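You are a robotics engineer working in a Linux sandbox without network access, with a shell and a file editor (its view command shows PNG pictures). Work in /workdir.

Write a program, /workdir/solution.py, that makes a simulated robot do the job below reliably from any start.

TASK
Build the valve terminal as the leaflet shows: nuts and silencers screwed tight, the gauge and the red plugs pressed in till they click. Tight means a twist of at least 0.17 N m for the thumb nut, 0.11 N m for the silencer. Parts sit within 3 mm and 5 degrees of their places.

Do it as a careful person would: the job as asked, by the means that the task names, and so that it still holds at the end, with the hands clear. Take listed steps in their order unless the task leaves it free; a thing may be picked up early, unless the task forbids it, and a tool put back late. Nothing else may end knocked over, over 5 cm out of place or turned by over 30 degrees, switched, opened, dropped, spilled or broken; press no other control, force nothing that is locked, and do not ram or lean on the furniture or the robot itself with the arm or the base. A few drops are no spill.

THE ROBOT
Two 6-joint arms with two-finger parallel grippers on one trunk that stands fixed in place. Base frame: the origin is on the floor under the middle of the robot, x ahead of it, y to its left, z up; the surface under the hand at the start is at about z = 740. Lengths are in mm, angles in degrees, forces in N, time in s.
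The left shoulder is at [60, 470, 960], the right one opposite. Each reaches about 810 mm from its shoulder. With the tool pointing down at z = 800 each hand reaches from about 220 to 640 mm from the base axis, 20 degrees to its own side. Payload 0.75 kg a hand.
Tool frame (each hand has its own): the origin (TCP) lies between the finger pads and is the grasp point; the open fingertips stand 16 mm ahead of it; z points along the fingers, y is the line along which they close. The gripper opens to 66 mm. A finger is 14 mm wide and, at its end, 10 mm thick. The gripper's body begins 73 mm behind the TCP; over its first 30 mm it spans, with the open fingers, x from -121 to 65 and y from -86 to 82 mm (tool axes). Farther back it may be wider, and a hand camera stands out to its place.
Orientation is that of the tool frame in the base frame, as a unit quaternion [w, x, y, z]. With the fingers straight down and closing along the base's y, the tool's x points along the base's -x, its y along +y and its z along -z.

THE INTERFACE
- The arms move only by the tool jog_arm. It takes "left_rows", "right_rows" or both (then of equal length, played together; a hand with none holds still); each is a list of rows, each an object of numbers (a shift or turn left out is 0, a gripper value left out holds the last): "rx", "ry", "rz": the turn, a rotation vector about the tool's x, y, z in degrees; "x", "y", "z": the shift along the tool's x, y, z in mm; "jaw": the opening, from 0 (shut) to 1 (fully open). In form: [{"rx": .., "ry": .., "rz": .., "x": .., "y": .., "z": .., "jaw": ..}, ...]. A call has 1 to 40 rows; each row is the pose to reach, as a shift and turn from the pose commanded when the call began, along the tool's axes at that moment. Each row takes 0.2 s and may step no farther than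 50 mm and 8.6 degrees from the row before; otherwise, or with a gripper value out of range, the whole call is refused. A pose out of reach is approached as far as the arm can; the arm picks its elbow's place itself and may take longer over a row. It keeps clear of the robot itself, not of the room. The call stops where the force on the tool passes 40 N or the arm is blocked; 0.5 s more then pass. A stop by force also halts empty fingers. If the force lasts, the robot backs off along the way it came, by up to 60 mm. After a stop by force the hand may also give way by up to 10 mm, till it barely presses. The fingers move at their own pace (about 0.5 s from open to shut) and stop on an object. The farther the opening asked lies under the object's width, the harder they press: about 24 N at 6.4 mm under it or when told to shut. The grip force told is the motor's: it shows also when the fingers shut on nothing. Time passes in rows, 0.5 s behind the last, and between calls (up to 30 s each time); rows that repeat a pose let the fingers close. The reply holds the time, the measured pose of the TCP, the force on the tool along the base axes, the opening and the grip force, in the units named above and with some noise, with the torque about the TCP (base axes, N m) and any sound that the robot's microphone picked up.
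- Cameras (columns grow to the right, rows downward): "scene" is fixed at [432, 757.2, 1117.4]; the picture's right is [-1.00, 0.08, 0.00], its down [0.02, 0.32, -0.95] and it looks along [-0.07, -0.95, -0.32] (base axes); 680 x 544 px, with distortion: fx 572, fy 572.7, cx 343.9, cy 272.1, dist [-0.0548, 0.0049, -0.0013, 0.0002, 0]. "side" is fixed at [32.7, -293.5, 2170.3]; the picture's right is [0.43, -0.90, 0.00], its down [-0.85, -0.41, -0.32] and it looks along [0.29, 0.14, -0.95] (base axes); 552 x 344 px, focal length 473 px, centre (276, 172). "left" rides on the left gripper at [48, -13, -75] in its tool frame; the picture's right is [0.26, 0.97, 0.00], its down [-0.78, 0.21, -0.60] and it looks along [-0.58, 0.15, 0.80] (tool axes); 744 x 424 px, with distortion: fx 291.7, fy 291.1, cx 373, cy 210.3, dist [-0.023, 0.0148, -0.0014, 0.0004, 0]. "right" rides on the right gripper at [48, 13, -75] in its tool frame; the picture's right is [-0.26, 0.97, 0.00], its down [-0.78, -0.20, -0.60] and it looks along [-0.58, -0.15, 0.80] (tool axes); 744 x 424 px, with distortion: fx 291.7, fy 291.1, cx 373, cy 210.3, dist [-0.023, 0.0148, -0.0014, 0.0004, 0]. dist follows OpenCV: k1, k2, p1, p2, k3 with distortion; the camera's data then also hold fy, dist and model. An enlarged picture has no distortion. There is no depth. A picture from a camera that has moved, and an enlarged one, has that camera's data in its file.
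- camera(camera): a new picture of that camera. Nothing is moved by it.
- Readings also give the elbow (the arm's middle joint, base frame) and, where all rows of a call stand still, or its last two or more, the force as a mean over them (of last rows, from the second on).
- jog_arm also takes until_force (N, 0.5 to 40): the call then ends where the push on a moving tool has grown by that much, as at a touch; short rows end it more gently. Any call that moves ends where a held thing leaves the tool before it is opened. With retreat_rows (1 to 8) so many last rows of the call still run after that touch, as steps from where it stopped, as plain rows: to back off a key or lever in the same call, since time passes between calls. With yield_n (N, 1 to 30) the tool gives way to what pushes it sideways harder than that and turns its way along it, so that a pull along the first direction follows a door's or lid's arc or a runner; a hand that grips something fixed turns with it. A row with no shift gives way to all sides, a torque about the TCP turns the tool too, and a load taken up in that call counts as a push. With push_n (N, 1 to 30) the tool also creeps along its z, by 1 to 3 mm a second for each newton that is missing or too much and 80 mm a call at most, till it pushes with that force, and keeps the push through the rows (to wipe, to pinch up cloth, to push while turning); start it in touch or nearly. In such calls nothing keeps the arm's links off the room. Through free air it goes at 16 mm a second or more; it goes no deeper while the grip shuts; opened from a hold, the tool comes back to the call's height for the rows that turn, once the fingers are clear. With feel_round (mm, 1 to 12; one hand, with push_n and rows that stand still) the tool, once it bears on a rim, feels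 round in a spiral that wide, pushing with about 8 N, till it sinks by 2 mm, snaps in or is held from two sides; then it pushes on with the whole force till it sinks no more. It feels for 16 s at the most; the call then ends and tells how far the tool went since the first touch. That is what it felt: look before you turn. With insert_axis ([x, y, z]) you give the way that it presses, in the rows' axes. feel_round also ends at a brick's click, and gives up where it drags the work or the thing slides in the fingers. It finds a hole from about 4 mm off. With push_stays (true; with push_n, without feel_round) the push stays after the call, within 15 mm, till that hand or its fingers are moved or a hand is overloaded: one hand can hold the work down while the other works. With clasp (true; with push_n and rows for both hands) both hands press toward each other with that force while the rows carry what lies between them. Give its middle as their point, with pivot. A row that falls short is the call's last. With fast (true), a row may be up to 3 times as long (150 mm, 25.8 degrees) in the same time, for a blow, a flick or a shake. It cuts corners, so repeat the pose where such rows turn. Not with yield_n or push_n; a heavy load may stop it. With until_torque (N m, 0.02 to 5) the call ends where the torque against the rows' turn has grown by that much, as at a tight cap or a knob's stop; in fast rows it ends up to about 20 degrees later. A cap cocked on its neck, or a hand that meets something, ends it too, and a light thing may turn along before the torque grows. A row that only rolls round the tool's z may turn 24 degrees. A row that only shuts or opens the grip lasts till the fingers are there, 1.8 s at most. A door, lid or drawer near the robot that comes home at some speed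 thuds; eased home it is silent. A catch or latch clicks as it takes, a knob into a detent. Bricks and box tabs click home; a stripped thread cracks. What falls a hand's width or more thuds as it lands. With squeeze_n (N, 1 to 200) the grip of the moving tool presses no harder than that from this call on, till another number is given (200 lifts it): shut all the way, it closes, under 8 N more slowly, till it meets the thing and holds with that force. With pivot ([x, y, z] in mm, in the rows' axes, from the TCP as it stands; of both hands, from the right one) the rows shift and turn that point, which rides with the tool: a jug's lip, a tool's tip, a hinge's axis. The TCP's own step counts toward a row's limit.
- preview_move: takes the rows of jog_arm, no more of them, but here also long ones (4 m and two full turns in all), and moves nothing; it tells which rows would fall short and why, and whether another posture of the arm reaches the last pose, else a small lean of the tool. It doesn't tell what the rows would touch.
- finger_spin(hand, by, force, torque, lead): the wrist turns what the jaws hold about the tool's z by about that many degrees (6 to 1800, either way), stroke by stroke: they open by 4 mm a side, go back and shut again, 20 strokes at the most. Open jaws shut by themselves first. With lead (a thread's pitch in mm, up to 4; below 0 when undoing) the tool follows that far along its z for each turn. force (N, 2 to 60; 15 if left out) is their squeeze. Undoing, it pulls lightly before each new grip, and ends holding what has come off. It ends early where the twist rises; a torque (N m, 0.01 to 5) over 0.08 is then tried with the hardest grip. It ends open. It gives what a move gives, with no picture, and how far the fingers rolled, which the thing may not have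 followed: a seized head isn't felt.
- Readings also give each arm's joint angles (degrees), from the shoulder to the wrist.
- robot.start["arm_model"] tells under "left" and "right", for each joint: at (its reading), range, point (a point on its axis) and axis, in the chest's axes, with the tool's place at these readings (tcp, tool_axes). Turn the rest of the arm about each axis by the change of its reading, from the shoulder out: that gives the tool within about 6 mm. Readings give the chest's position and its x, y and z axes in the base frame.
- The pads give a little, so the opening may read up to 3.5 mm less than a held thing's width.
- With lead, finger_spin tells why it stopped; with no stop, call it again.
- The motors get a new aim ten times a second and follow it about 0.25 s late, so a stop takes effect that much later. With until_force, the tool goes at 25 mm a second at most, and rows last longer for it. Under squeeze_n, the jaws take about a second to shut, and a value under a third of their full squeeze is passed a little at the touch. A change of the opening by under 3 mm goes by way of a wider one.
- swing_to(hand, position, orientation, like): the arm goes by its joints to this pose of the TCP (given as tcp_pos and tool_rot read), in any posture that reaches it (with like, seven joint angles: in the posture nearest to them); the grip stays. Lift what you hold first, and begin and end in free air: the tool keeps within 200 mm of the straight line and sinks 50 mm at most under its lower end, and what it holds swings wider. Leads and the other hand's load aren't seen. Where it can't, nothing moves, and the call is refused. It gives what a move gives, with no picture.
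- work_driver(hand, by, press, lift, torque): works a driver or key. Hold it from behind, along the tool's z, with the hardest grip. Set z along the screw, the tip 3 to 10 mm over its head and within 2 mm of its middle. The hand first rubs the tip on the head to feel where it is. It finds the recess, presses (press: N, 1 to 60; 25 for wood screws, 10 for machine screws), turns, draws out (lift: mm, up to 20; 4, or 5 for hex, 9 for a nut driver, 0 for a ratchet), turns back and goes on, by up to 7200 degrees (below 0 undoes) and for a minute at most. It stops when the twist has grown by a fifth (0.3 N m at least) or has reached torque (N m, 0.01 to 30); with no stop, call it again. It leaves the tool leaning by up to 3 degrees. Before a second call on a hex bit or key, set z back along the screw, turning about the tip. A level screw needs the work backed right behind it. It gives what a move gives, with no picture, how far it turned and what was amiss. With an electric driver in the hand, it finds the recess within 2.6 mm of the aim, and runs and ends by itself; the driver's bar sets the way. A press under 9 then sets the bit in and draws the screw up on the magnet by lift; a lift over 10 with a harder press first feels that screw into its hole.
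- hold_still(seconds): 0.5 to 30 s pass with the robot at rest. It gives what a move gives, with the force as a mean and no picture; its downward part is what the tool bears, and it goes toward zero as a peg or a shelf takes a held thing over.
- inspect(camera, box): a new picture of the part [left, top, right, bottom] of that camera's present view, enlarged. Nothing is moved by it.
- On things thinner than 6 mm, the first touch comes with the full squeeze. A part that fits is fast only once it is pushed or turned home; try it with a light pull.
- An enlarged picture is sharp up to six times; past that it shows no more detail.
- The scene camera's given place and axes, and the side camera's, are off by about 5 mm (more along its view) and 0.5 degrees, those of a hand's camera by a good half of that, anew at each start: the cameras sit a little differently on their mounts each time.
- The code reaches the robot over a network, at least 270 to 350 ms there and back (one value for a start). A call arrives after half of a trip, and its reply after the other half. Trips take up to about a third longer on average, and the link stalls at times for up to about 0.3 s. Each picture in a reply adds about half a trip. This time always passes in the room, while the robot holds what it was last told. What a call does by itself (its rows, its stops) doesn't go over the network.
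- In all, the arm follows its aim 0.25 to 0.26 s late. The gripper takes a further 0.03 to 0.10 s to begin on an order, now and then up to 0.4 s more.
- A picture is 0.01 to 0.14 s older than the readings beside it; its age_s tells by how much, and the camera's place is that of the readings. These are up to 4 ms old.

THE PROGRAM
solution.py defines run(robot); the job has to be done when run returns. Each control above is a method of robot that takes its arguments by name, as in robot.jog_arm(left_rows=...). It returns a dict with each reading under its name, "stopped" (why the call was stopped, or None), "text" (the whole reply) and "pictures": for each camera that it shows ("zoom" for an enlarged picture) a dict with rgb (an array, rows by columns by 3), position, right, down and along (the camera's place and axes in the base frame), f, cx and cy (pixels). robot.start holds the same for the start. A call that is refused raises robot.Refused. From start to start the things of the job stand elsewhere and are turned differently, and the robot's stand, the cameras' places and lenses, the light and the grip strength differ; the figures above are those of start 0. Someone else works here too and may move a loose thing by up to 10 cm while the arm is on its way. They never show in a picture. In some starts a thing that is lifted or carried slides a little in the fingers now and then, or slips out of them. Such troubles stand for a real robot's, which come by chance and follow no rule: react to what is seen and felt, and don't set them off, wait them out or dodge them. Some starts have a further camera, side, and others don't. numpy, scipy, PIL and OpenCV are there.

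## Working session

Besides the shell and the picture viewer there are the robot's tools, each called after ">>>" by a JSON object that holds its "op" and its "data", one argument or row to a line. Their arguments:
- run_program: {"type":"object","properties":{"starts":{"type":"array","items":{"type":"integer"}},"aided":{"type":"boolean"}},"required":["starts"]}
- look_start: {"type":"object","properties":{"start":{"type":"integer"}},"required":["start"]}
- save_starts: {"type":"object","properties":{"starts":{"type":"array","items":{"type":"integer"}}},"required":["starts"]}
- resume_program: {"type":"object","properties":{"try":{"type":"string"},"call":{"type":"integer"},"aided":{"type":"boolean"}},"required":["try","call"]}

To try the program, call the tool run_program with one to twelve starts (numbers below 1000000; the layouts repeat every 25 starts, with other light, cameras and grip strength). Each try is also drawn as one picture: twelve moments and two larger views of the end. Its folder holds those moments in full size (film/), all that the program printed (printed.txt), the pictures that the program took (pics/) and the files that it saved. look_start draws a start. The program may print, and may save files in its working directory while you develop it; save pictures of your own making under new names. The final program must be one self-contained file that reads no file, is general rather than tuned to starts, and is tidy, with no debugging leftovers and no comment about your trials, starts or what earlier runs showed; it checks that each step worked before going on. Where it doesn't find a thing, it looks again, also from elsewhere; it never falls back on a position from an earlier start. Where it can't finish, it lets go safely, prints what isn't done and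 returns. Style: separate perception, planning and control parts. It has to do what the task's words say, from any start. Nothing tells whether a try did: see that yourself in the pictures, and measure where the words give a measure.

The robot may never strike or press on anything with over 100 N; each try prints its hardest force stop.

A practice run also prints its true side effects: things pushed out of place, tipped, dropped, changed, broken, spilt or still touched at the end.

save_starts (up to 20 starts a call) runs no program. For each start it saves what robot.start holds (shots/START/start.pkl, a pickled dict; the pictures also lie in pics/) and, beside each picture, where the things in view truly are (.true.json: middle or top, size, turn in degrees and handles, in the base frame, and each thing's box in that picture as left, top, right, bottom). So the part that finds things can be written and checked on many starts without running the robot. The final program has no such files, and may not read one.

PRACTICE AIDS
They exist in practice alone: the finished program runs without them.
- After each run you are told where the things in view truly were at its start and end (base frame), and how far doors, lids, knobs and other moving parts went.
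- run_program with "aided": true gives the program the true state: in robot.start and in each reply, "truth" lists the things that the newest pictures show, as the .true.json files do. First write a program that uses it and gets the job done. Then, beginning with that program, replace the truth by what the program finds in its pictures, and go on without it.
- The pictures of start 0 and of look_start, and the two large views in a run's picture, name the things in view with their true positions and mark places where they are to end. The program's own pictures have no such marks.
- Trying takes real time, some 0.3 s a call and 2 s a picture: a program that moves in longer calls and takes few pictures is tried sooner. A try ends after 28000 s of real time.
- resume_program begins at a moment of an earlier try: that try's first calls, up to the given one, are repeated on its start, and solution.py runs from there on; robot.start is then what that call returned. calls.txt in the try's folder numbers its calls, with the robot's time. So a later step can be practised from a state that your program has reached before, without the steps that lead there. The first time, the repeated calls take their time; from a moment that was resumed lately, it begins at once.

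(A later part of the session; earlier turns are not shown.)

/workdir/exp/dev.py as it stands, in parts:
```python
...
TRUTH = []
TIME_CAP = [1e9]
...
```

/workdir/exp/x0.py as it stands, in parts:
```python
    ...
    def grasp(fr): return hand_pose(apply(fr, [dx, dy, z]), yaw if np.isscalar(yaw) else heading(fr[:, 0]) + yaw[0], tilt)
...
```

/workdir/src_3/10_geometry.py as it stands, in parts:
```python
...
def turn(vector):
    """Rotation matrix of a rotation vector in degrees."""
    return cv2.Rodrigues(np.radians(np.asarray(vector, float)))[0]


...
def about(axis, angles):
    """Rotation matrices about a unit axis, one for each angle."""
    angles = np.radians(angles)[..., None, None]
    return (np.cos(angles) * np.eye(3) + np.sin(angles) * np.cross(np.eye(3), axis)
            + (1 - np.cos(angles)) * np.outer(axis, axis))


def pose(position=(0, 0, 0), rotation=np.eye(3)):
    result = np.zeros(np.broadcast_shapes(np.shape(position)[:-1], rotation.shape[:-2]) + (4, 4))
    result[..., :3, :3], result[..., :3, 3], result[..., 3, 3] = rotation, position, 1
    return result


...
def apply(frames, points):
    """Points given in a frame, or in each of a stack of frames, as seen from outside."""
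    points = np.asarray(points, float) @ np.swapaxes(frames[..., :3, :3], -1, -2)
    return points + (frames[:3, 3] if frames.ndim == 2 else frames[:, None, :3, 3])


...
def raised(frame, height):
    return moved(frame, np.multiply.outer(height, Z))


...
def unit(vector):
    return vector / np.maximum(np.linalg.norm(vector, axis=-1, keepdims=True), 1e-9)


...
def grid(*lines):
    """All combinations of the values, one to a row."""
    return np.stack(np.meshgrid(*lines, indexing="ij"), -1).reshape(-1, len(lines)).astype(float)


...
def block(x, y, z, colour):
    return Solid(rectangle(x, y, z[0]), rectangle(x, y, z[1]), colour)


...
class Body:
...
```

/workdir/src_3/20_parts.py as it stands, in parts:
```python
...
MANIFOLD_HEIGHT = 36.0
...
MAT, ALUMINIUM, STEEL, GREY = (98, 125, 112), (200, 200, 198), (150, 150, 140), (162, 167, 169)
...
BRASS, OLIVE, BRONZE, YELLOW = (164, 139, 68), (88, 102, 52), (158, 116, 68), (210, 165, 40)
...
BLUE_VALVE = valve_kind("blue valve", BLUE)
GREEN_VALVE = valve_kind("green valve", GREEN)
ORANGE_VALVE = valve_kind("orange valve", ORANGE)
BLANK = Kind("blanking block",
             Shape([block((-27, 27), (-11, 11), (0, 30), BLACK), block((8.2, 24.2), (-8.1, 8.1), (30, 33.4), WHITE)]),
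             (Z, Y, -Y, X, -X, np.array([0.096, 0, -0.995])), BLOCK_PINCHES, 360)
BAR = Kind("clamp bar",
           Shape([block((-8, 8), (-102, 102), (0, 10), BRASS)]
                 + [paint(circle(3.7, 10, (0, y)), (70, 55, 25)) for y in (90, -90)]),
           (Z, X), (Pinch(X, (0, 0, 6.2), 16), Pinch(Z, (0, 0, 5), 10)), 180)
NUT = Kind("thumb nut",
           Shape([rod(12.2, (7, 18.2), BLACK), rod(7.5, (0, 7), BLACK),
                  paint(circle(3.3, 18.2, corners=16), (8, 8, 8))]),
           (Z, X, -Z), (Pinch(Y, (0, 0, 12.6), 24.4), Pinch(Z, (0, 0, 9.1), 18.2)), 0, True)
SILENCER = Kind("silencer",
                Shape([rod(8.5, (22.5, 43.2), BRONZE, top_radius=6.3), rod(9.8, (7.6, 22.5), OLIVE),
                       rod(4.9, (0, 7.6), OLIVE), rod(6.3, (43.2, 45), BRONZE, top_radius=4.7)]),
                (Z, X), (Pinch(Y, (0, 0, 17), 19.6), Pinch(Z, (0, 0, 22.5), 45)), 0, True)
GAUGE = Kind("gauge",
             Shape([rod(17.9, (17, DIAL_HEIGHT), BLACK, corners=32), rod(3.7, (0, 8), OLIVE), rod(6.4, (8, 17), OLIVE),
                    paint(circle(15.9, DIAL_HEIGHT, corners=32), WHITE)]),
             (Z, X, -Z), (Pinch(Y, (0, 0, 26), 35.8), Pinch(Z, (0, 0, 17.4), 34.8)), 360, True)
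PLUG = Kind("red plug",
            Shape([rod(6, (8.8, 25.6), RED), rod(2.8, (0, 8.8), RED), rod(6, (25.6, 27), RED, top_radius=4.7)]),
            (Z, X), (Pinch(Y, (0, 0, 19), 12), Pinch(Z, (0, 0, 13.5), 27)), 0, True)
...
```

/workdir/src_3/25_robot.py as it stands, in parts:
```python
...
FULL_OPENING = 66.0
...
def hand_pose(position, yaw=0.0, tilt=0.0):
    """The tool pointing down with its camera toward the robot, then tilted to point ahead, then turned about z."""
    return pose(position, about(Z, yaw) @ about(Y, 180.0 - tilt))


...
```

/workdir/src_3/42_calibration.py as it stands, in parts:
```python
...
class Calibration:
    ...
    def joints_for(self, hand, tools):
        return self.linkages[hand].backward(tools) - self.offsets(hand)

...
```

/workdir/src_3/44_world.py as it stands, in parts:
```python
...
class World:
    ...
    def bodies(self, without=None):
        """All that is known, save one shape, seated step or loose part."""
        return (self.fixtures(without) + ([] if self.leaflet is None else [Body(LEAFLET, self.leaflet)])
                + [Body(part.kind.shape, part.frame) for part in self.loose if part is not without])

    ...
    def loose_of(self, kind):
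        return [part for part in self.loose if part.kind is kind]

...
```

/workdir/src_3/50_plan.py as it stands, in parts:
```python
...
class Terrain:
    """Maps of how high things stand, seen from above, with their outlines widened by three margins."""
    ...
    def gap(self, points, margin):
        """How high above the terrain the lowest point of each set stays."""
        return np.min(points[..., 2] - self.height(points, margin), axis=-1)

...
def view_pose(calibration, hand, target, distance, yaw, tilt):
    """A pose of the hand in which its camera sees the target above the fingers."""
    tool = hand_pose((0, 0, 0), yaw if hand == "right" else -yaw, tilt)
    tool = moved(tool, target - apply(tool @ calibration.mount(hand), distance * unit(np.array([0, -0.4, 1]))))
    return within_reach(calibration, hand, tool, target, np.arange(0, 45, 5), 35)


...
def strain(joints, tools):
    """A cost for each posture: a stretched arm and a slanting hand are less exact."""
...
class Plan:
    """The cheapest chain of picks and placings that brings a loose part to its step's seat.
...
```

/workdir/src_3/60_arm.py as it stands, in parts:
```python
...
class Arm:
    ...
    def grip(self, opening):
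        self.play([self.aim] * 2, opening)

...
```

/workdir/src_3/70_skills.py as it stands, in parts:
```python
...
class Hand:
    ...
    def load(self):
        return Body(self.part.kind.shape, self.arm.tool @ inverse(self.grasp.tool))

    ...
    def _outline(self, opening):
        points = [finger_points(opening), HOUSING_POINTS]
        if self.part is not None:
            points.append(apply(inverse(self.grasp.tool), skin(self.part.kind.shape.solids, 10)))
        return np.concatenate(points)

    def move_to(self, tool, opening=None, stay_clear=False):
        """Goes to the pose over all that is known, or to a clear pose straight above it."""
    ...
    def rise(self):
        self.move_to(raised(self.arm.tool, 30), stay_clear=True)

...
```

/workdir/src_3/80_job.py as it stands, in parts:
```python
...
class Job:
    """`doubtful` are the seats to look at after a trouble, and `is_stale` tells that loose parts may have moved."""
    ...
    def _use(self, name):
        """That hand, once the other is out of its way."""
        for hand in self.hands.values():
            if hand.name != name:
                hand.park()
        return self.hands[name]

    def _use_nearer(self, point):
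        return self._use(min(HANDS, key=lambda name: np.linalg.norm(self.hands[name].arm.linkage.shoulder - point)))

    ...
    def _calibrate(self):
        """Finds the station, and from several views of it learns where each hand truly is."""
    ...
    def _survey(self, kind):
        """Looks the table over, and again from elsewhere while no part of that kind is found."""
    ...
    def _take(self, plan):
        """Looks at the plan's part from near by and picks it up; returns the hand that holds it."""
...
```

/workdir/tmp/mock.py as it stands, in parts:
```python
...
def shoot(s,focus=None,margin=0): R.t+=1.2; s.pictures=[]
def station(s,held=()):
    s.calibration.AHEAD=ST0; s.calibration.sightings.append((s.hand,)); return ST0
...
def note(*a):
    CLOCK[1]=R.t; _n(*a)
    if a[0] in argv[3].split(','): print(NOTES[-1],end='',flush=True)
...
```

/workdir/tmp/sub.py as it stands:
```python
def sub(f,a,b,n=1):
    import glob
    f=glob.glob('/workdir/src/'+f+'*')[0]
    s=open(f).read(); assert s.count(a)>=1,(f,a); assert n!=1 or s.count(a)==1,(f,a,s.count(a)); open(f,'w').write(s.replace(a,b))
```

```bash
cd /workdir && cat > tmp/ed.py <<'EOF'
import sys; sys.path.insert(0,'/workdir/tmp')
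from sub import sub
sub('20','''               block((-32, 142), (-407, -289), (-MANIFOLD_HEIGHT, -20), GREY)])''','''               block((-32, 142), (-407, -289), (-MANIFOLD_HEIGHT, -20), GREY),
               block((-34, -18), (-219, -204.5), (-23, -7), OLIVE)])''')
sub('44','BENCH.solids[::-1]','BENCH.solids[1::-1]')
sub('30','glare = self.rgb.max(2) > 250','glare = (self.rgb.max(2) > 250) & (self.rgb.min(2) > 150)')
EOF
./py tmp/ed.py
cat > exp/drop.py <<'EOF'

TIME_CAP[0] = 1100
TNAMES = {BAR: 'clamp bar', NUT: 'thumb nut', SILENCER: 'silencer', PLUG: 'blanking plug', GAUGE: 'pressure gauge', BLANK: 'blanking block'}
def drop_parts(J, rng, kinds, near_share=0.5):
    W = J.world
    for kind in kinds:
        parts = W.loose_of(kind)
        if not parts: continue
        part = parts[0]
        try:
            hand = J._take(Plan(W, part, None))
            at = hand.load.frame[:3, 3].copy()
            if rng.random() < near_share:
                rim = np.r_[grid([48], np.arange(-230, 140, 10), [0]), grid(np.arange(-80, 45, 5), [143, -237], [0])]
                rim = apply(W.station, rim); d = np.linalg.norm((rim - hand.arm.linkage.shoulder)[:, :2], axis=1)
                rim = rim[d < 600]; at = rim[rng.integers(len(rim))] + rng.normal(0, 7, 3)
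            elif np.linalg.norm((at - hand.arm.linkage.shoulder)[:2]) > 600:
                at = at + 60 * unit((hand.arm.linkage.shoulder - at) * [1, 1, 0])
            for _ in range(60):
                a = rng.uniform(0, 2 * np.pi)
                frame = pose((at[0], at[1], 800), turn(rng.uniform(12, 40) * np.array([np.cos(a), np.sin(a), 0])) @ about(Z, rng.uniform(-40, 40)) @ hand.load.frame[:3, :3])
                if kind is BAR: frame = pose((at[0], at[1], 800), about(Z, rng.uniform(-40, 40)) @ hand.load.frame[:3, :3] @ about(Y, rng.uniform(-40, 40)))
                tool = frame @ hand.grasp.tool
                if np.isfinite(strain(hand.arm.joints_for(tool), tool)): break
            else: tool = hand.arm.tool
            if Terrain(W.bodies()).gap(apply(tool, hand._outline(66)), Terrain.NEAR) < 8: tool = raised(tool, 8 - Terrain(W.bodies()).gap(apply(tool, hand._outline(66)), Terrain.NEAR))
            hand.move_to(tool)
            hand.part = None
            hand.arm.grip(66)
            hand.rise()
            note('DROPPED', kind.name, at)
        except Trouble as t:
            note('TROUBLE', t)
            if part in W.loose: W.loose.remove(part)
            for hand in J.hands.values():
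                hand.part = None; hand.arm.grip(66); hand.rise()
EOF
cat > exp/drop1.py <<'EOF'

def job(robot):
    J = Job(robot); W = J.world; out = open('views.pkl', 'wb'); seen = {}
    rng = np.random.default_rng(int(abs(robot.start['pictures']['right']['rgb'].astype(int).sum())))
    J._calibrate(); J._survey(GAUGE)
    drop_parts(J, rng, [BLUE_VALVE, GREEN_VALVE, BLANK, ORANGE_VALVE, BAR, NUT, NUT, SILENCER, SILENCER, GAUGE, PLUG])
    def dump(tag, hand):
        e = hand.eye
        pics = [(cv2.imencode('.png', p.rgb)[1], p.f, p.centre) for p in e.pictures]
        pickle.dump(dict(tag=tag, hand=hand.name, pics=pics, camera=e.camera, tool=hand.arm.tool, opening=hand.arm.opening, station=W.station, leaflet=W.leaflet, truth=list(TRUTH)), out); out.flush()
    for name, places in J.TABLE_VIEWS.items():
        hand = J._use(name)
        for x, y, yaw, tilt in places:
            hand.move_to(hand_pose((x, y, 1010), yaw, tilt), FULL_OPENING); hand.eye.shoot(); dump('survey', hand)
            for t in TRUTH: seen[(t['name'], tuple(np.round(np.array(t['centre']) / 6)))] = t
    W.loose = []
    true_station = np.array([min((374, 424), key=lambda x: abs(x - W.station[0, 3])), min((-38, -88, -138), key=lambda y: abs(y - W.station[1, 3])), 776])
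    things = [t for t in seen.values() if t['name'] in list(TNAMES.values()) + ['solenoid valve'] and (t['tilt'] > 2 or t['name'] == 'clamp bar')]
    things.sort(key=lambda t: t['centre'][1])
    for t in things:
        target = np.array(t['centre']) + W.station[:3, 3] - true_station
        note('THING', t['name'], t['centre'], t['tilt'])
        try:
            hand = J._use_nearer(target)
            for view in ((170, 30, -10), (170, 90, 22), (170, -30, 22), (170, 30, 25)):
                if t['name'] == 'clamp bar': view = (230, *view[1:])
                hand.move_to(view_pose(W.calibration, hand.name, target, *view), FULL_OPENING, stay_clear=True)
                hand.eye.shoot(Body(BLUE_VALVE.shape, pose(target - 22 * Z)) if t['name'] == 'solenoid valve' or t['name'] == 'blanking block' else None if t['name'] == 'clamp bar' else Body(GAUGE.shape, pose(target - 17 * Z)))
                dump(t, hand)
        except Trouble as e: note('TROUBLE', e)
EOF
./mk exp/drop.py exp/drop1.py && cat tmp/mock.py | head -40
```

```text
import sys,glob
argv=sys.argv; __name__='x'
exec(open('tmp/plan.py').read().replace("src/[1-5]*.py","src/[1-8]*.py"))
K,PF=int(argv[1]),float(argv[2]); rng=np.random.default_rng(K)
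TW=world(K); ST0=TW.station
class Mock:
    Refused=ValueError
    def __init__(s):
        s.start=S; s.L=TW.calibration.linkages; s.t=0
        s.q={h:np.delete(S[h+'_joint angles'],2) for h in HANDS}; s.aim={h:s.q[h].copy() for h in HANDS}
        s.w={h:66. for h in HANDS}; s.held={h:None for h in HANDS}; s.shut={h:False for h in HANDS}; s.fixed={}; s.tq=0; s.heard=None
    def tool(s,h): return s.L[h].forward(s.q[h])
    def seat_of(s,p):
        for st in STEPS:
            if st.kind is p.kind and np.hypot(*(inverse(ST0@st.seat)@p.frame)[:2,3])<2.5: return st
    def go(s,h,aim):
        s.aim[h]=aim; a=Arm.__new__(Arm); a.linkage=s.L[h]
        q=np.clip(s.q[h],aim+a._lag(1,aim),aim+a._lag(-1,aim))+rng.normal(0,.02,6); old=s.q[h]; s.q[h]=q; s.tq=0.06
        if s.held[h]:
            p,g=s.held[h]; fr=s.tool(h)@g; st=s.seat_of(p)
            if p in s.fixed:
                s.fixed[p]-=(q[5]-old[5])*s.L[h].sense[5]/360
                if s.fixed[p]<0: s.fixed[p]=0; s.tq=0.33
                p.frame=raised(ST0@st.seat,s.fixed[p]); return
            floor=(ST0@st.seat)[2,3]+st.start_height if st else 740; low=apply(fr,p.kind.shape.corners)[:,2].min()
            if low<floor:
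                s.q[h]=s.L[h].backward(raised(s.tool(h),floor-low),q); fr=s.tool(h)@g
                if st and st.thread: s.fixed[p]=st.thread.length
            p.frame=fr
    def reply(s,stopped=None):
        r={'stopped':stopped,'time':s.t,'text':'','heard':s.heard}; s.heard=None
        for h in HANDS:
            T=s.tool(h); r.update({h+'_tcp_pos':T[:3,3],h+'_tool_rot':quaternion(T[:3,:3]),h+'_joint angles':np.insert(s.q[h],2,0),h+'_gripper_width':s.w[h],h+'_finger_force':24*s.shut[h],h+'_wrist_torque':[0,0,s.tq]})
        return r
    def swing_to(s,hand,position,orientation,like):
        aim=np.delete(like,2); s.t+=1.2+np.abs(aim-s.aim[hand]).max()/60; s.go(hand,aim); return s.reply()
    def drop(s,h):
        p=s.held[h][0]; s.held[h]=None; st=s.seat_of(p)
        if p in s.fixed: return
        if st and p.frame[2,3]<(ST0@st.seat)[2,3]+st.entry: 
```

>>> {"op": "run_program", "data": {
  "starts": [125,126,127,128,130,131,132,133,137,139,143,147],
  "aided": true
}}

```text
start 125: the program ran to its end; ended at 913 s after 425 calls; force stops 1, the hardest at 43 N; side effects: vt valve5 on the floor; vt plug1 on the floor; vt nut2 on the floor; cloth was pushed out of place; picture: runs/029_start125/film.png
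truly, at the start (base frame, mm): solenoid valve middle [500.0, 168.0, 763.0], turned -135.0 degrees; solenoid valve middle [631.0, 228.0, 763.0], turned 145.0 degrees; blanking block middle [592.0, 78.0, 757.0], turned -179.0 degrees; solenoid valve middle [353.0, 120.0, 763.0], turned 177.0 degrees; solenoid valve middle [286.0, 188.0, 763.0], turned 26.0 degrees; clamp bar middle [512.0, -22.0, 745.0], turned -102.0 degrees; thumb nut middle [567.0, -186.0, 749.0], turned -127.0 degrees; silencer middle [462.0, -319.0, 762.0], turned -109.0 degrees; blanking plug middle [425.0, -581.0, 754.0], turned -32.0 degrees; thumb nut middle [491.0, -255.0, 749.0], turned -67.0 degrees; silencer middle [576.0, -253.0, 762.0], turned -167.0 degrees; blanking plug middle [290.0, -478.0, 754.0], turned -148.0 degrees; pressure gauge middle [464.0, -177.0, 757.0], turned 143.0 degrees
truly, at the end (base frame, mm): solenoid valve middle [500.0, 168.0, 763.0], turned -135.0 degrees; solenoid valve middle [321.0, 118.0, 759.0], turned -177.0 degrees; blanking block middle [593.0, 78.0, 757.0], turned -124.0 degrees; solenoid valve middle [393.0, 89.0, 751.0], turned 92.0 degrees; solenoid valve middle [-234.0, 560.0, 11.0], turned -80.0 degrees; clamp bar middle [473.0, -67.0, 745.0], turned -116.0 degrees; thumb nut middle [361.0, -356.0, 749.0], turned 35.0 degrees; silencer middle [455.0, -352.0, 750.0], turned 176.0 degrees; thumb nut middle [200.0, -258.0, 9.0], turned 75.0 degrees; silencer middle [519.0, -323.0, 750.0], turned 134.0 degrees; blanking plug middle [290.0, -478.0, 754.0], turned -148.0 degrees; pressure gauge middle [280.0, 70.0, 758.0], turned -124.0 degrees
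truly, parts that move: left preparation bench drawer slides from 0 (shut) to 365 (open) mm: 0 at the start, 0 to 0 on the way, 0 at the end

start 126: the program ran to its end; ended at 982 s after 495 calls; force stops 0; side effects: none; picture: runs/029_start126/film.png
truly, at the start (base frame, mm): solenoid valve middle [406.0, 170.0, 763.0], turned 66.0 degrees; solenoid valve middle [516.0, 7.0, 763.0], turned -60.0 degrees; blanking block middle [625.0, -11.0, 757.0], turned 170.0 degrees; solenoid valve middle [593.0, 165.0, 763.0], turned -57.0 degrees; solenoid valve middle [559.0, -96.0, 763.0], turned -161.0 degrees; clamp bar middle [669.0, 211.0, 745.0], turned 78.0 degrees; thumb nut middle [302.0, -99.0, 749.0], turned -121.0 degrees; silencer middle [506.0, -249.0, 762.0], turned 16.0 degrees; blanking plug middle [503.0, -71.0, 754.0], turned 71.0 degrees; thumb nut middle [348.0, -342.0, 749.0], turned -75.0 degrees; silencer middle [371.0, -435.0, 762.0], turned 120.0 degrees; blanking plug middle [524.0, -295.0, 754.0], turned 133.0 degrees; pressure gauge middle [550.0, -463.0, 757.0], turned 124.0 degrees
truly, at the end (base frame, mm): solenoid valve middle [408.0, 174.0, 763.0], turned 69.0 degrees; solenoid valve middle [359.0, 147.0, 751.0], turned 42.0 degrees; blanking block middle [540.0, -199.0, 767.0], turned 40.0 degrees; solenoid valve middle [522.0, 196.0, 751.0], turned 94.0 degrees; solenoid valve middle [347.0, -301.0, 751.0], turned -39.0 degrees; clamp bar middle [594.0, 207.0, 745.0], turned 140.0 degrees; thumb nut middle [425.0, -294.0, 753.0], turned -119.0 degrees; silencer middle [506.0, -249.0, 762.0], turned 16.0 degrees; blanking plug middle [482.0, -120.0, 746.0], turned -56.0 degrees; thumb nut middle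 [618.0, -76.0, 749.0], turned 32.0 degrees; silencer middle [587.0, -307.0, 750.0], turned 166.0 degrees; blanking plug middle [619.0, -319.0, 746.0], turned 76.0 degrees; pressure gauge middle [649.0, 130.0, 758.0], turned -126.0 degrees; light sensor middle [604.0, 502.0, 770.0], turned -90.0 degrees; reflector middle [659.0, 502.0, 773.0], turned -90.0 degrees; end stop middle [747.0, 502.0, 776.0], turned -90.0 degrees

start 127: the program ran to its end; ended at 940 s after 419 calls; force stops 0; side effects: none; picture: runs/029_start127/film.png
truly, at the start (base frame, mm): solenoid valve middle [533.0, 73.0, 763.0], turned 125.0 degrees; solenoid valve middle [503.0, 144.0, 763.0], turned -2.0 degrees; blanking block middle [657.0, 217.0, 757.0], turned 28.0 degrees; solenoid valve middle [475.0, 288.0, 763.0], turned 27.0 degrees; solenoid valve middle [336.0, 222.0, 763.0], turned -159.0 degrees; clamp bar middle [639.0, 60.0, 745.0], turned -95.0 degrees; thumb nut middle [507.0, -47.0, 749.0], turned -67.0 degrees; silencer middle [639.0, -186.0, 762.0], turned -101.0 degrees; blanking plug middle [456.0, -462.0, 746.0], turned -10.0 degrees; thumb nut middle [544.0, -195.0, 749.0], turned 140.0 degrees; silencer middle [557.0, -93.0, 762.0], turned -51.0 degrees; blanking plug middle [510.0, -482.0, 754.0], turned -113.0 degrees; pressure gauge middle [335.0, -322.0, 757.0], turned -26.0 degrees; leaflet middle [791.0, -43.0, 873.0], turned -89.0 degrees
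truly, at the end (base frame, mm): solenoid valve middle [543.0, 75.0, 763.0], turned 131.0 degrees; solenoid valve middle [536.0, 172.0, 751.0], turned 17.0 degrees; blanking block middle [393.0, 160.0, 751.0], turned 176.0 degrees; solenoid valve middle [479.0, 329.0, 751.0], turned 120.0 degrees; solenoid valve middle [500.0, 75.0, 751.0], turned -17.0 degrees; clamp bar middle [639.0, 60.0, 745.0], turned -95.0 degrees; thumb nut middle [451.0, -287.0, 751.0], turned -61.0 degrees; silencer middle [549.0, -136.0, 750.0], turned 12.0 degrees; blanking plug middle [461.0, -548.0, 746.0], turned 1.0 degrees; thumb nut middle [543.0, -233.0, 749.0], turned -164.0 degrees; silencer middle [383.0, -316.0, 750.0], turned 147.0 degrees; blanking plug middle [510.0, -482.0, 754.0], turned -113.0 degrees; pressure gauge middle [335.0, -298.0, 758.0], turned 126.0 degrees; light sensor middle [604.0, 502.0, 770.0], turned -90.0 degrees; reflector middle [659.0, 502.0, 773.0], turned -90.0 degrees; end stop middle [747.0, 502.0, 776.0], turned -90.0 degrees

start 128: the program ran to its end; ended at 952 s after 418 calls; force stops 0; side effects: vt silencer1 on the floor; vt plug2 on the floor; picture: runs/029_start128/film.png
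truly, at the start (base frame, mm): solenoid valve middle [446.0, 131.0, 763.0], turned -74.0 degrees; solenoid valve middle [506.0, -75.0, 763.0], turned 158.0 degrees; blanking block middle [645.0, 274.0, 757.0], turned 42.0 degrees; solenoid valve middle [491.0, 207.0, 763.0], turned -134.0 degrees; solenoid valve middle [372.0, 249.0, 763.0], turned -47.0 degrees; clamp bar middle [584.0, 68.0, 745.0], turned 116.0 degrees; thumb nut middle [568.0, -248.0, 749.0], turned -24.0 degrees; silencer middle [332.0, -307.0, 762.0], turned 151.0 degrees; blanking plug middle [374.0, -412.0, 754.0], turned -164.0 degrees; thumb nut middle [515.0, -208.0, 749.0], turned 102.0 degrees; silencer middle [731.0, -384.0, 762.0], turned 124.0 degrees; blanking plug middle [323.0, -80.0, 754.0], turned -92.0 degrees; pressure gauge middle [569.0, -97.0, 757.0], turned 69.0 degrees
truly, at the end (base frame, mm): solenoid valve middle [446.0, 131.0, 763.0], turned -74.0 degrees; solenoid valve middle [433.0, -288.0, 768.0], turned 154.0 degrees; blanking block middle [740.0, 296.0, 757.0], turned 13.0 degrees; solenoid valve middle [479.0, 284.0, 759.0], turned 172.0 degrees; solenoid valve middle [392.0, 248.0, 751.0], turned 48.0 degrees; clamp bar middle [509.0, 95.0, 745.0], turned 115.0 degrees; thumb nut middle [533.0, -64.0, 749.0], turned -173.0 degrees; silencer middle [590.0, -660.0, 10.0], turned -129.0 degrees; blanking plug middle [374.0, -412.0, 754.0], turned -164.0 degrees; thumb nut middle [493.0, -256.0, 749.0], turned -137.0 degrees; silencer middle [572.0, -111.0, 750.0], turned -125.0 degrees; pressure gauge middle [583.0, -75.0, 758.0], turned 149.0 degrees; light sensor middle [604.0, 502.0, 770.0], turned -90.0 degrees; reflector middle [659.0, 502.0, 773.0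], turned -90.0 degrees; end stop middle [747.0, 502.0, 776.0], turned -90.0 degrees; side guide middle [687.0, 576.0, 749.0], turned 0.0 degrees

start 130: the program ran to its end; ended at 833 s after 383 calls; force stops 0; side effects: vt nut1 on the floor; picture: runs/029_start130/film.png
truly, at the start (base frame, mm): solenoid valve middle [331.0, 195.0, 763.0], turned -38.0 degrees; solenoid valve middle [342.0, 111.0, 763.0], turned 154.0 degrees; blanking block middle [536.0, 244.0, 757.0], turned -44.0 degrees; solenoid valve middle [634.0, 159.0, 763.0], turned -96.0 degrees; solenoid valve middle [469.0, 123.0, 763.0], turned 155.0 degrees; clamp bar middle [523.0, -90.0, 745.0], turned 122.0 degrees; thumb nut middle [281.0, -397.0, 749.0], turned -73.0 degrees; silencer middle [428.0, -363.0, 762.0], turned 105.0 degrees; blanking plug middle [363.0, -521.0, 754.0], turned -117.0 degrees; thumb nut middle [516.0, -232.0, 749.0], turned 77.0 degrees; silencer middle [267.0, -281.0, 762.0], turned -65.0 degrees; blanking plug middle [385.0, -339.0, 754.0], turned -97.0 degrees; pressure gauge middle [285.0, -486.0, 757.0], turned 177.0 degrees
truly, at the end (base frame, mm): solenoid valve middle [331.0, 195.0, 763.0], turned -38.0 degrees; solenoid valve middle [341.0, 108.0, 763.0], turned -136.0 degrees; blanking block middle [497.0, 217.0, 757.0], turned 1.0 degrees; solenoid valve middle [651.0, 175.0, 751.0], turned -27.0 degrees; solenoid valve middle [494.0, 103.0, 751.0], turned 147.0 degrees; clamp bar middle [385.0, -322.0, 779.0], turned 110.0 degrees; thumb nut middle [-103.0, -356.0, 9.0], turned -29.0 degrees; silencer middle [428.0, -363.0, 762.0], turned 105.0 degrees; blanking plug middle [456.0, -15.0, 746.0], turned -109.0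 degrees; thumb nut middle [460.0, -262.0, 749.0], turned -173.0 degrees; silencer middle [266.0, -319.0, 750.0], turned -11.0 degrees; blanking plug middle [385.0, -339.0, 754.0], turned -97.0 degrees; pressure gauge middle [303.0, -483.0, 757.0], turned 176.0 degrees; reflector middle [609.0, 452.0, 773.0], turned -90.0 degrees; light sensor middle [554.0, 452.0, 770.0], turned -90.0 degrees; end stop middle [697.0, 452.0, 776.0], turned -90.0 degrees

start 131: the program ran to its end; ended at 869 s after 434 calls; force stops 0; side effects: none; picture: runs/029_start131/film.png
truly, at the start (base frame, mm): solenoid valve middle [412.0, 256.0, 763.0], turned 119.0 degrees; solenoid valve middle [380.0, 175.0, 763.0], turned -122.0 degrees; blanking block middle [311.0, 176.0, 757.0], turned 178.0 degrees; solenoid valve middle [570.0, 180.0, 763.0], turned 41.0 degrees; solenoid valve middle [508.0, -38.0, 763.0], turned -129.0 degrees; clamp bar middle [576.0, 8.0, 745.0], turned -99.0 degrees; thumb nut middle [510.0, -97.0, 749.0], turned 91.0 degrees; silencer middle [690.0, -256.0, 762.0], turned -45.0 degrees; blanking plug middle [577.0, -513.0, 754.0], turned -43.0 degrees; thumb nut middle [647.0, -347.0, 749.0], turned 18.0 degrees; silencer middle [501.0, -221.0, 762.0], turned 44.0 degrees; blanking plug middle [552.0, -209.0, 754.0], turned -31.0 degrees; pressure gauge middle [334.0, -383.0, 757.0], turned 80.0 degrees
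truly, at the end (base frame, mm): solenoid valve middle [412.0, 256.0, 763.0], turned 119.0 degrees; solenoid valve middle [382.0, 144.0, 751.0], turned -96.0 degrees; blanking block middle [409.0, 97.0, 759.0], turned 85.0 degrees; solenoid valve middle [479.0, 117.0, 755.0], turned -134.0 degrees; solenoid valve middle [493.0, -28.0, 751.0], turned 179.0 degrees; clamp bar middle [578.0, -40.0, 745.0], turned -101.0 degrees; thumb nut middle [637.0, -154.0, 749.0], turned 10.0 degrees; silencer middle [605.0, -244.0, 750.0], turned 52.0 degrees; blanking plug middle [360.0, -287.0, 746.0], turned -51.0 degrees; thumb nut middle [450.0, -266.0, 759.0], turned 30.0 degrees; silencer middle [513.0, -184.0, 750.0], turned -125.0 degrees; blanking plug middle [552.0, -209.0, 754.0], turned -31.0 degrees; pressure gauge middle [360.0, -381.0, 758.0], turned 99.0 degrees; leaflet middle [764.0, 43.0, 873.0], turned -78.0 degrees; light sensor middle [604.0, 502.0, 770.0], turned -90.0 degrees

start 132: the program ran to its end; ended at 865 s after 409 calls; force stops 0; side effects: vt nut1 on the floor; picture: runs/029_start132/film.png
truly, at the start (base frame, mm): solenoid valve middle [676.0, 257.0, 763.0], turned -120.0 degrees; solenoid valve middle [348.0, 157.0, 763.0], turned 170.0 degrees; blanking block middle [458.0, 190.0, 757.0], turned 45.0 degrees; solenoid valve middle [448.0, 264.0, 763.0], turned -25.0 degrees; solenoid valve middle [397.0, 180.0, 763.0], turned 179.0 degrees; clamp bar middle [584.0, 91.0, 745.0], turned -47.0 degrees; thumb nut middle [317.0, 37.0, 749.0], turned -149.0 degrees; silencer middle [507.0, -80.0, 762.0], turned 109.0 degrees; blanking plug middle [387.0, -522.0, 754.0], turned 85.0 degrees; thumb nut middle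 [573.0, -110.0, 749.0], turned -166.0 degrees; silencer middle [400.0, -296.0, 762.0], turned -171.0 degrees; blanking plug middle [316.0, -268.0, 754.0], turned -150.0 degrees; pressure gauge middle [562.0, -205.0, 757.0], turned 75.0 degrees
truly, at the end (base frame, mm): solenoid valve middle [443.0, 116.0, 756.0], turned -90.0 degrees; solenoid valve middle [523.0, 81.0, 751.0], turned -70.0 degrees; blanking block middle [449.0, 157.0, 751.0], turned -123.0 degrees; solenoid valve middle [448.0, 264.0, 763.0], turned -25.0 degrees; solenoid valve middle [397.0, 180.0, 763.0], turned 178.0 degrees; clamp bar middle [540.0, 131.0, 745.0], turned -36.0 degrees; silencer middle [571.0, -72.0, 750.0], turned 100.0 degrees; blanking plug middle [457.0, -308.0, 746.0], turned 65.0 degrees; thumb nut middle [476.0, -135.0, 753.0], turned -37.0 degrees; silencer middle [347.0, -344.0, 750.0], turned -83.0 degrees; blanking plug middle [316.0, -268.0, 754.0], turned -150.0 degrees; pressure gauge middle [577.0, -226.0, 758.0], turned 22.0 degrees; light sensor middle [604.0, 502.0, 770.0], turned -90.0 degrees; reflector middle [659.0, 502.0, 773.0], turned -90.0 degrees; leaflet middle [803.0, -67.0, 873.0], turned -85.0 degrees

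start 133: the program ran to its end; ended at 932 s after 424 calls; force stops 0; side effects: none; picture: runs/029_start133/film.png
truly, at the start (base frame, mm): solenoid valve middle [309.0, 215.0, 763.0], turned 6.0 degrees; solenoid valve middle [419.0, 241.0, 763.0], turned -146.0 degrees; blanking block middle [520.0, -2.0, 757.0], turned 118.0 degrees; solenoid valve middle [384.0, 148.0, 763.0], turned -108.0 degrees; solenoid valve middle [464.0, -89.0, 763.0], turned 131.0 degrees; clamp bar middle [549.0, 139.0, 745.0], turned -105.0 degrees; thumb nut middle [643.0, -462.0, 749.0], turned 110.0 degrees; silencer middle [357.0, -557.0, 762.0], turned 171.0 degrees; blanking plug middle [274.0, -474.0, 754.0], turned 30.0 degrees; thumb nut middle [456.0, -148.0, 749.0], turned -149.0 degrees; silencer middle [455.0, -319.0, 750.0], turned -86.0 degrees; blanking plug middle [541.0, -338.0, 754.0], turned 25.0 degrees; pressure gauge middle [504.0, -249.0, 757.0], turned -40.0 degrees
truly, at the end (base frame, mm): solenoid valve middle [309.0, 215.0, 763.0], turned 6.0 degrees; solenoid valve middle [393.0, 61.0, 757.0], turned -79.0 degrees; blanking block middle [523.0, -6.0, 757.0], turned 123.0 degrees; solenoid valve middle [489.0, 45.0, 751.0], turned 63.0 degrees; solenoid valve middle [535.0, -116.0, 751.0], turned 111.0 degrees; clamp bar middle [355.0, 73.0, 768.0], turned -63.0 degrees; thumb nut middle [667.0, -467.0, 753.0], turned 20.0 degrees; silencer middle [451.0, -118.0, 750.0], turned 16.0 degrees; blanking plug middle [274.0, -474.0, 754.0], turned 30.0 degrees; thumb nut middle [474.0, -118.0, 749.0], turned 161.0 degrees; silencer middle [312.0, 44.0, 758.0], turned -99.0 degrees; pressure gauge middle [487.0, -305.0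, 757.0], turned 23.0 degrees

start 137: the program ran to its end; ended at 963 s after 447 calls; force stops 0; side effects: vt valve2 on the floor; picture: runs/029_start137/film.png
truly, at the start (base frame, mm): solenoid valve middle [462.0, 115.0, 763.0], turned 174.0 degrees; solenoid valve middle [321.0, -62.0, 763.0], turned -176.0 degrees; blanking block middle [401.0, 178.0, 757.0], turned 143.0 degrees; solenoid valve middle [552.0, 202.0, 763.0], turned 68.0 degrees; solenoid valve middle [638.0, 145.0, 763.0], turned 171.0 degrees; clamp bar middle [570.0, 32.0, 745.0], turned -89.0 degrees; thumb nut middle [522.0, -246.0, 749.0], turned 10.0 degrees; silencer middle [514.0, -164.0, 762.0], turned -177.0 degrees; blanking plug middle [613.0, -516.0, 754.0], turned 132.0 degrees; thumb nut middle [534.0, -119.0, 749.0], turned 98.0 degrees; silencer middle [597.0, -360.0, 762.0], turned 163.0 degrees; blanking plug middle [559.0, -247.0, 754.0], turned 166.0 degrees; pressure gauge middle [491.0, -319.0, 758.0], turned 89.0 degrees
truly, at the end (base frame, mm): solenoid valve middle [429.0, 166.0, 767.0], turned -4.0 degrees; solenoid valve middle [168.0, -45.0, 45.0], turned 163.0 degrees; blanking block middle [389.0, 103.0, 757.0], turned -58.0 degrees; solenoid valve middle [552.0, 202.0, 763.0], turned 68.0 degrees; solenoid valve middle [464.0, 90.0, 751.0], turned -5.0 degrees; clamp bar middle [509.0, 59.0, 763.0], turned -35.0 degrees; thumb nut middle [492.0, -170.0, 751.0], turned 58.0 degrees; silencer middle [373.0, -338.0, 750.0], turned 36.0 degrees; blanking plug middle [482.0, -142.0, 754.0], turned 178.0 degrees; thumb nut middle [497.0, -238.0, 753.0], turned -120.0 degrees; silencer middle [429.0, -348.0, 750.0], turned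 -157.0 degrees; blanking plug middle [559.0, -247.0, 754.0], turned 166.0 degrees; pressure gauge middle [489.0, -115.0, 758.0], turned -52.0 degrees; light sensor middle [604.0, 452.0, 770.0], turned -90.0 degrees; reflector middle [659.0, 452.0, 773.0], turned -90.0 degrees; leaflet middle [800.0, -18.0, 873.0], turned -95.0 degrees

start 139: the program ran to its end; ended at 429 s after 199 calls; force stops 1, the hardest at 42 N; side effects: vt bar is still touched; picture: runs/029_start139/film.png
truly, at the start (base frame, mm): solenoid valve middle [450.0, 174.0, 763.0], turned -87.0 degrees; solenoid valve middle [737.0, 171.0, 763.0], turned 58.0 degrees; blanking block middle [468.0, 241.0, 757.0], turned 133.0 degrees; solenoid valve middle [376.0, 221.0, 763.0], turned -20.0 degrees; solenoid valve middle [622.0, 27.0, 763.0], turned 113.0 degrees; clamp bar middle [553.0, -52.0, 745.0], turned 94.0 degrees; thumb nut middle [577.0, 199.0, 749.0], turned -22.0 degrees; silencer middle [512.0, -273.0, 762.0], turned -114.0 degrees; blanking plug middle [366.0, -478.0, 754.0], turned 180.0 degrees; thumb nut middle [330.0, -331.0, 749.0], turned 107.0 degrees; silencer middle [344.0, -418.0, 762.0], turned 165.0 degrees; blanking plug middle [387.0, -515.0, 754.0], turned 165.0 degrees; pressure gauge middle [599.0, -271.0, 757.0], turned 35.0 degrees
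truly, at the end (base frame, mm): solenoid valve middle [515.0, 51.0, 767.0], turned -107.0 degrees; solenoid valve middle [394.0, 160.0, 751.0], turned 105.0 degrees; blanking block middle [438.0, 143.0, 762.0], turned 167.0 degrees; solenoid valve middle [375.0, 222.0, 763.0], turned -22.0 degrees; solenoid valve middle [606.0, 149.0, 751.0], turned 167.0 degrees; clamp bar middle [346.0, -304.0, 755.0], turned 141.0 degrees; thumb nut middle [387.0, 113.0, 751.0], turned -38.0 degrees; silencer middle [512.0, -273.0, 762.0], turned -114.0 degrees; blanking plug middle [366.0, -478.0, 754.0], turned 180.0 degrees; thumb nut middle [330.0, -331.0, 749.0], turned 107.0 degrees; silencer middle [344.0, -418.0, 762.0], turned 165.0 degrees; blanking plug middle [387.0, -515.0, 754.0], turned 165.0 degrees; pressure gauge middle [599.0, -271.0, 757.0], turned 35.0 degrees; light sensor middle [603.0, 502.0, 770.0], turned -90.0 degrees; reflector middle [659.0, 502.0, 773.0], turned -90.0 degrees
^^^^^^^^^^^^^^^^^^^^^^^^^^^^^^
  File "solution.py", line 1818, in _settle
    raise Trouble(f"the {self.hand} arm did not get where it should ({stopped or 'it fell short'})")
<run_path>.Trouble: the left arm did not get where it should (stopped in row 3 (right hand): the force on the tool passed its limit at 42 N (the readings are from after the stop); the commanded pose is now the measured one)

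start 143: the program ran to its end; ended at 867 s after 409 calls; force stops 1, the hardest at 40 N; side effects: vt nut2 on the floor; picture: runs/029_start143/film.png
truly, at the start (base frame, mm): solenoid valve middle [473.0, 223.0, 763.0], turned -152.0 degrees; solenoid valve middle [352.0, 191.0, 763.0], turned 171.0 degrees; blanking block middle [614.0, 224.0, 757.0], turned -42.0 degrees; solenoid valve middle [367.0, 101.0, 763.0], turned 153.0 degrees; solenoid valve middle [574.0, 147.0, 763.0], turned -5.0 degrees; clamp bar middle [532.0, 46.0, 745.0], turned -17.0 degrees; thumb nut middle [456.0, -121.0, 749.0], turned -80.0 degrees; silencer middle [582.0, -359.0, 762.0], turned -76.0 degrees; blanking plug middle [268.0, -257.0, 754.0], turned -146.0 degrees; thumb nut middle [299.0, -436.0, 749.0], turned 32.0 degrees; silencer middle [529.0, -290.0, 762.0], turned 174.0 degrees; blanking plug middle [540.0, -542.0, 754.0], turned 24.0 degrees; pressure gauge middle [430.0, -188.0, 757.0], turned 10.0 degrees
truly, at the end (base frame, mm): solenoid valve middle [469.0, 229.0, 763.0], turned -151.0 degrees; solenoid valve middle [449.0, 42.0, 751.0], turned -149.0 degrees; blanking block middle [374.0, 42.0, 765.0], turned -97.0 degrees; solenoid valve middle [365.0, 107.0, 763.0], turned 159.0 degrees; solenoid valve middle [437.0, 120.0, 751.0], turned 127.0 degrees; clamp bar middle [371.0, 72.0, 748.0], turned 9.0 degrees; thumb nut middle [262.0, -486.0, 753.0], turned 91.0 degrees; silencer middle [535.0, -245.0, 750.0], turned -67.0 degrees; blanking plug middle [268.0, -257.0, 754.0], turned -146.0 degrees; thumb nut middle [816.0, -1270.0, 13.0], turned -28.0 degrees; silencer middle [614.0, -240.0, 750.0], turned 120.0 degrees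; blanking plug middle [637.0, -549.0, 746.0], turned -93.0 degrees; pressure gauge middle [496.0, -99.0, 757.0], turned -145.0 degrees; light sensor middle [554.0, 452.0, 770.0], turned -90.0 degrees; reflector middle [609.0, 452.0, 773.0], turned -90.0 degrees; end stop middle [697.0, 452.0, 776.0], turned -90.0 degrees

start 147: the program ran to its end; ended at 932 s after 421 calls; force stops 0; side effects: vt silencer1 is still touched; picture: runs/029_start147/film.png
truly, at the start (base frame, mm): solenoid valve middle [298.0, 172.0, 763.0], turned -75.0 degrees; solenoid valve middle [556.0, -227.0, 763.0], turned 154.0 degrees; blanking block middle [579.0, 100.0, 757.0], turned 48.0 degrees; solenoid valve middle [456.0, 97.0, 763.0], turned -136.0 degrees; solenoid valve middle [404.0, 154.0, 763.0], turned -85.0 degrees; clamp bar middle [516.0, -107.0, 745.0], turned 25.0 degrees; thumb nut middle [559.0, -401.0, 749.0], turned 75.0 degrees; silencer middle [455.0, -190.0, 762.0], turned -109.0 degrees; blanking plug middle [525.0, -19.0, 754.0], turned -154.0 degrees; thumb nut middle [472.0, 9.0, 749.0], turned -58.0 degrees; silencer middle [296.0, -421.0, 762.0], turned 46.0 degrees; blanking plug middle [544.0, -517.0, 754.0], turned 176.0 degrees; pressure gauge middle [468.0, -290.0, 757.0], turned 134.0 degrees; leaflet middle [748.0, -177.0, 873.0], turned -97.0 degrees
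truly, at the end (base frame, mm): solenoid valve middle [298.0, 172.0, 763.0], turned -75.0 degrees; solenoid valve middle [440.0, -283.0, 763.0], turned -147.0 degrees; blanking block middle [319.0, 57.0, 758.0], turned 90.0 degrees; solenoid valve middle [370.0, 69.0, 763.0], turned -95.0 degrees; solenoid valve middle [384.0, 179.0, 751.0], turned -83.0 degrees; clamp bar middle [521.0, -112.0, 745.0], turned 30.0 degrees; thumb nut middle [343.0, -1.0, 789.0], turned 102.0 degrees; silencer middle [63.0, 108.0, 150.0], turned -127.0 degrees; blanking plug middle [525.0, -19.0, 754.0], turned -154.0 degrees; thumb nut middle [488.0, 37.0, 749.0], turned -172.0 degrees; silencer middle [366.0, -312.0, 766.0], turned 107.0 degrees; blanking plug middle [468.0, 17.0, 746.0], turned 8.0 degrees; pressure gauge middle [495.0, -265.0, 758.0], turned 87.0 degrees; light sensor middle [554.0, 452.0, 770.0], turned -90.0 degrees; reflector middle [609.0, 452.0, 773.0], turned -90.0 degrees; end stop middle [697.0, 452.0, 776.0], turned -90.0 degrees
```

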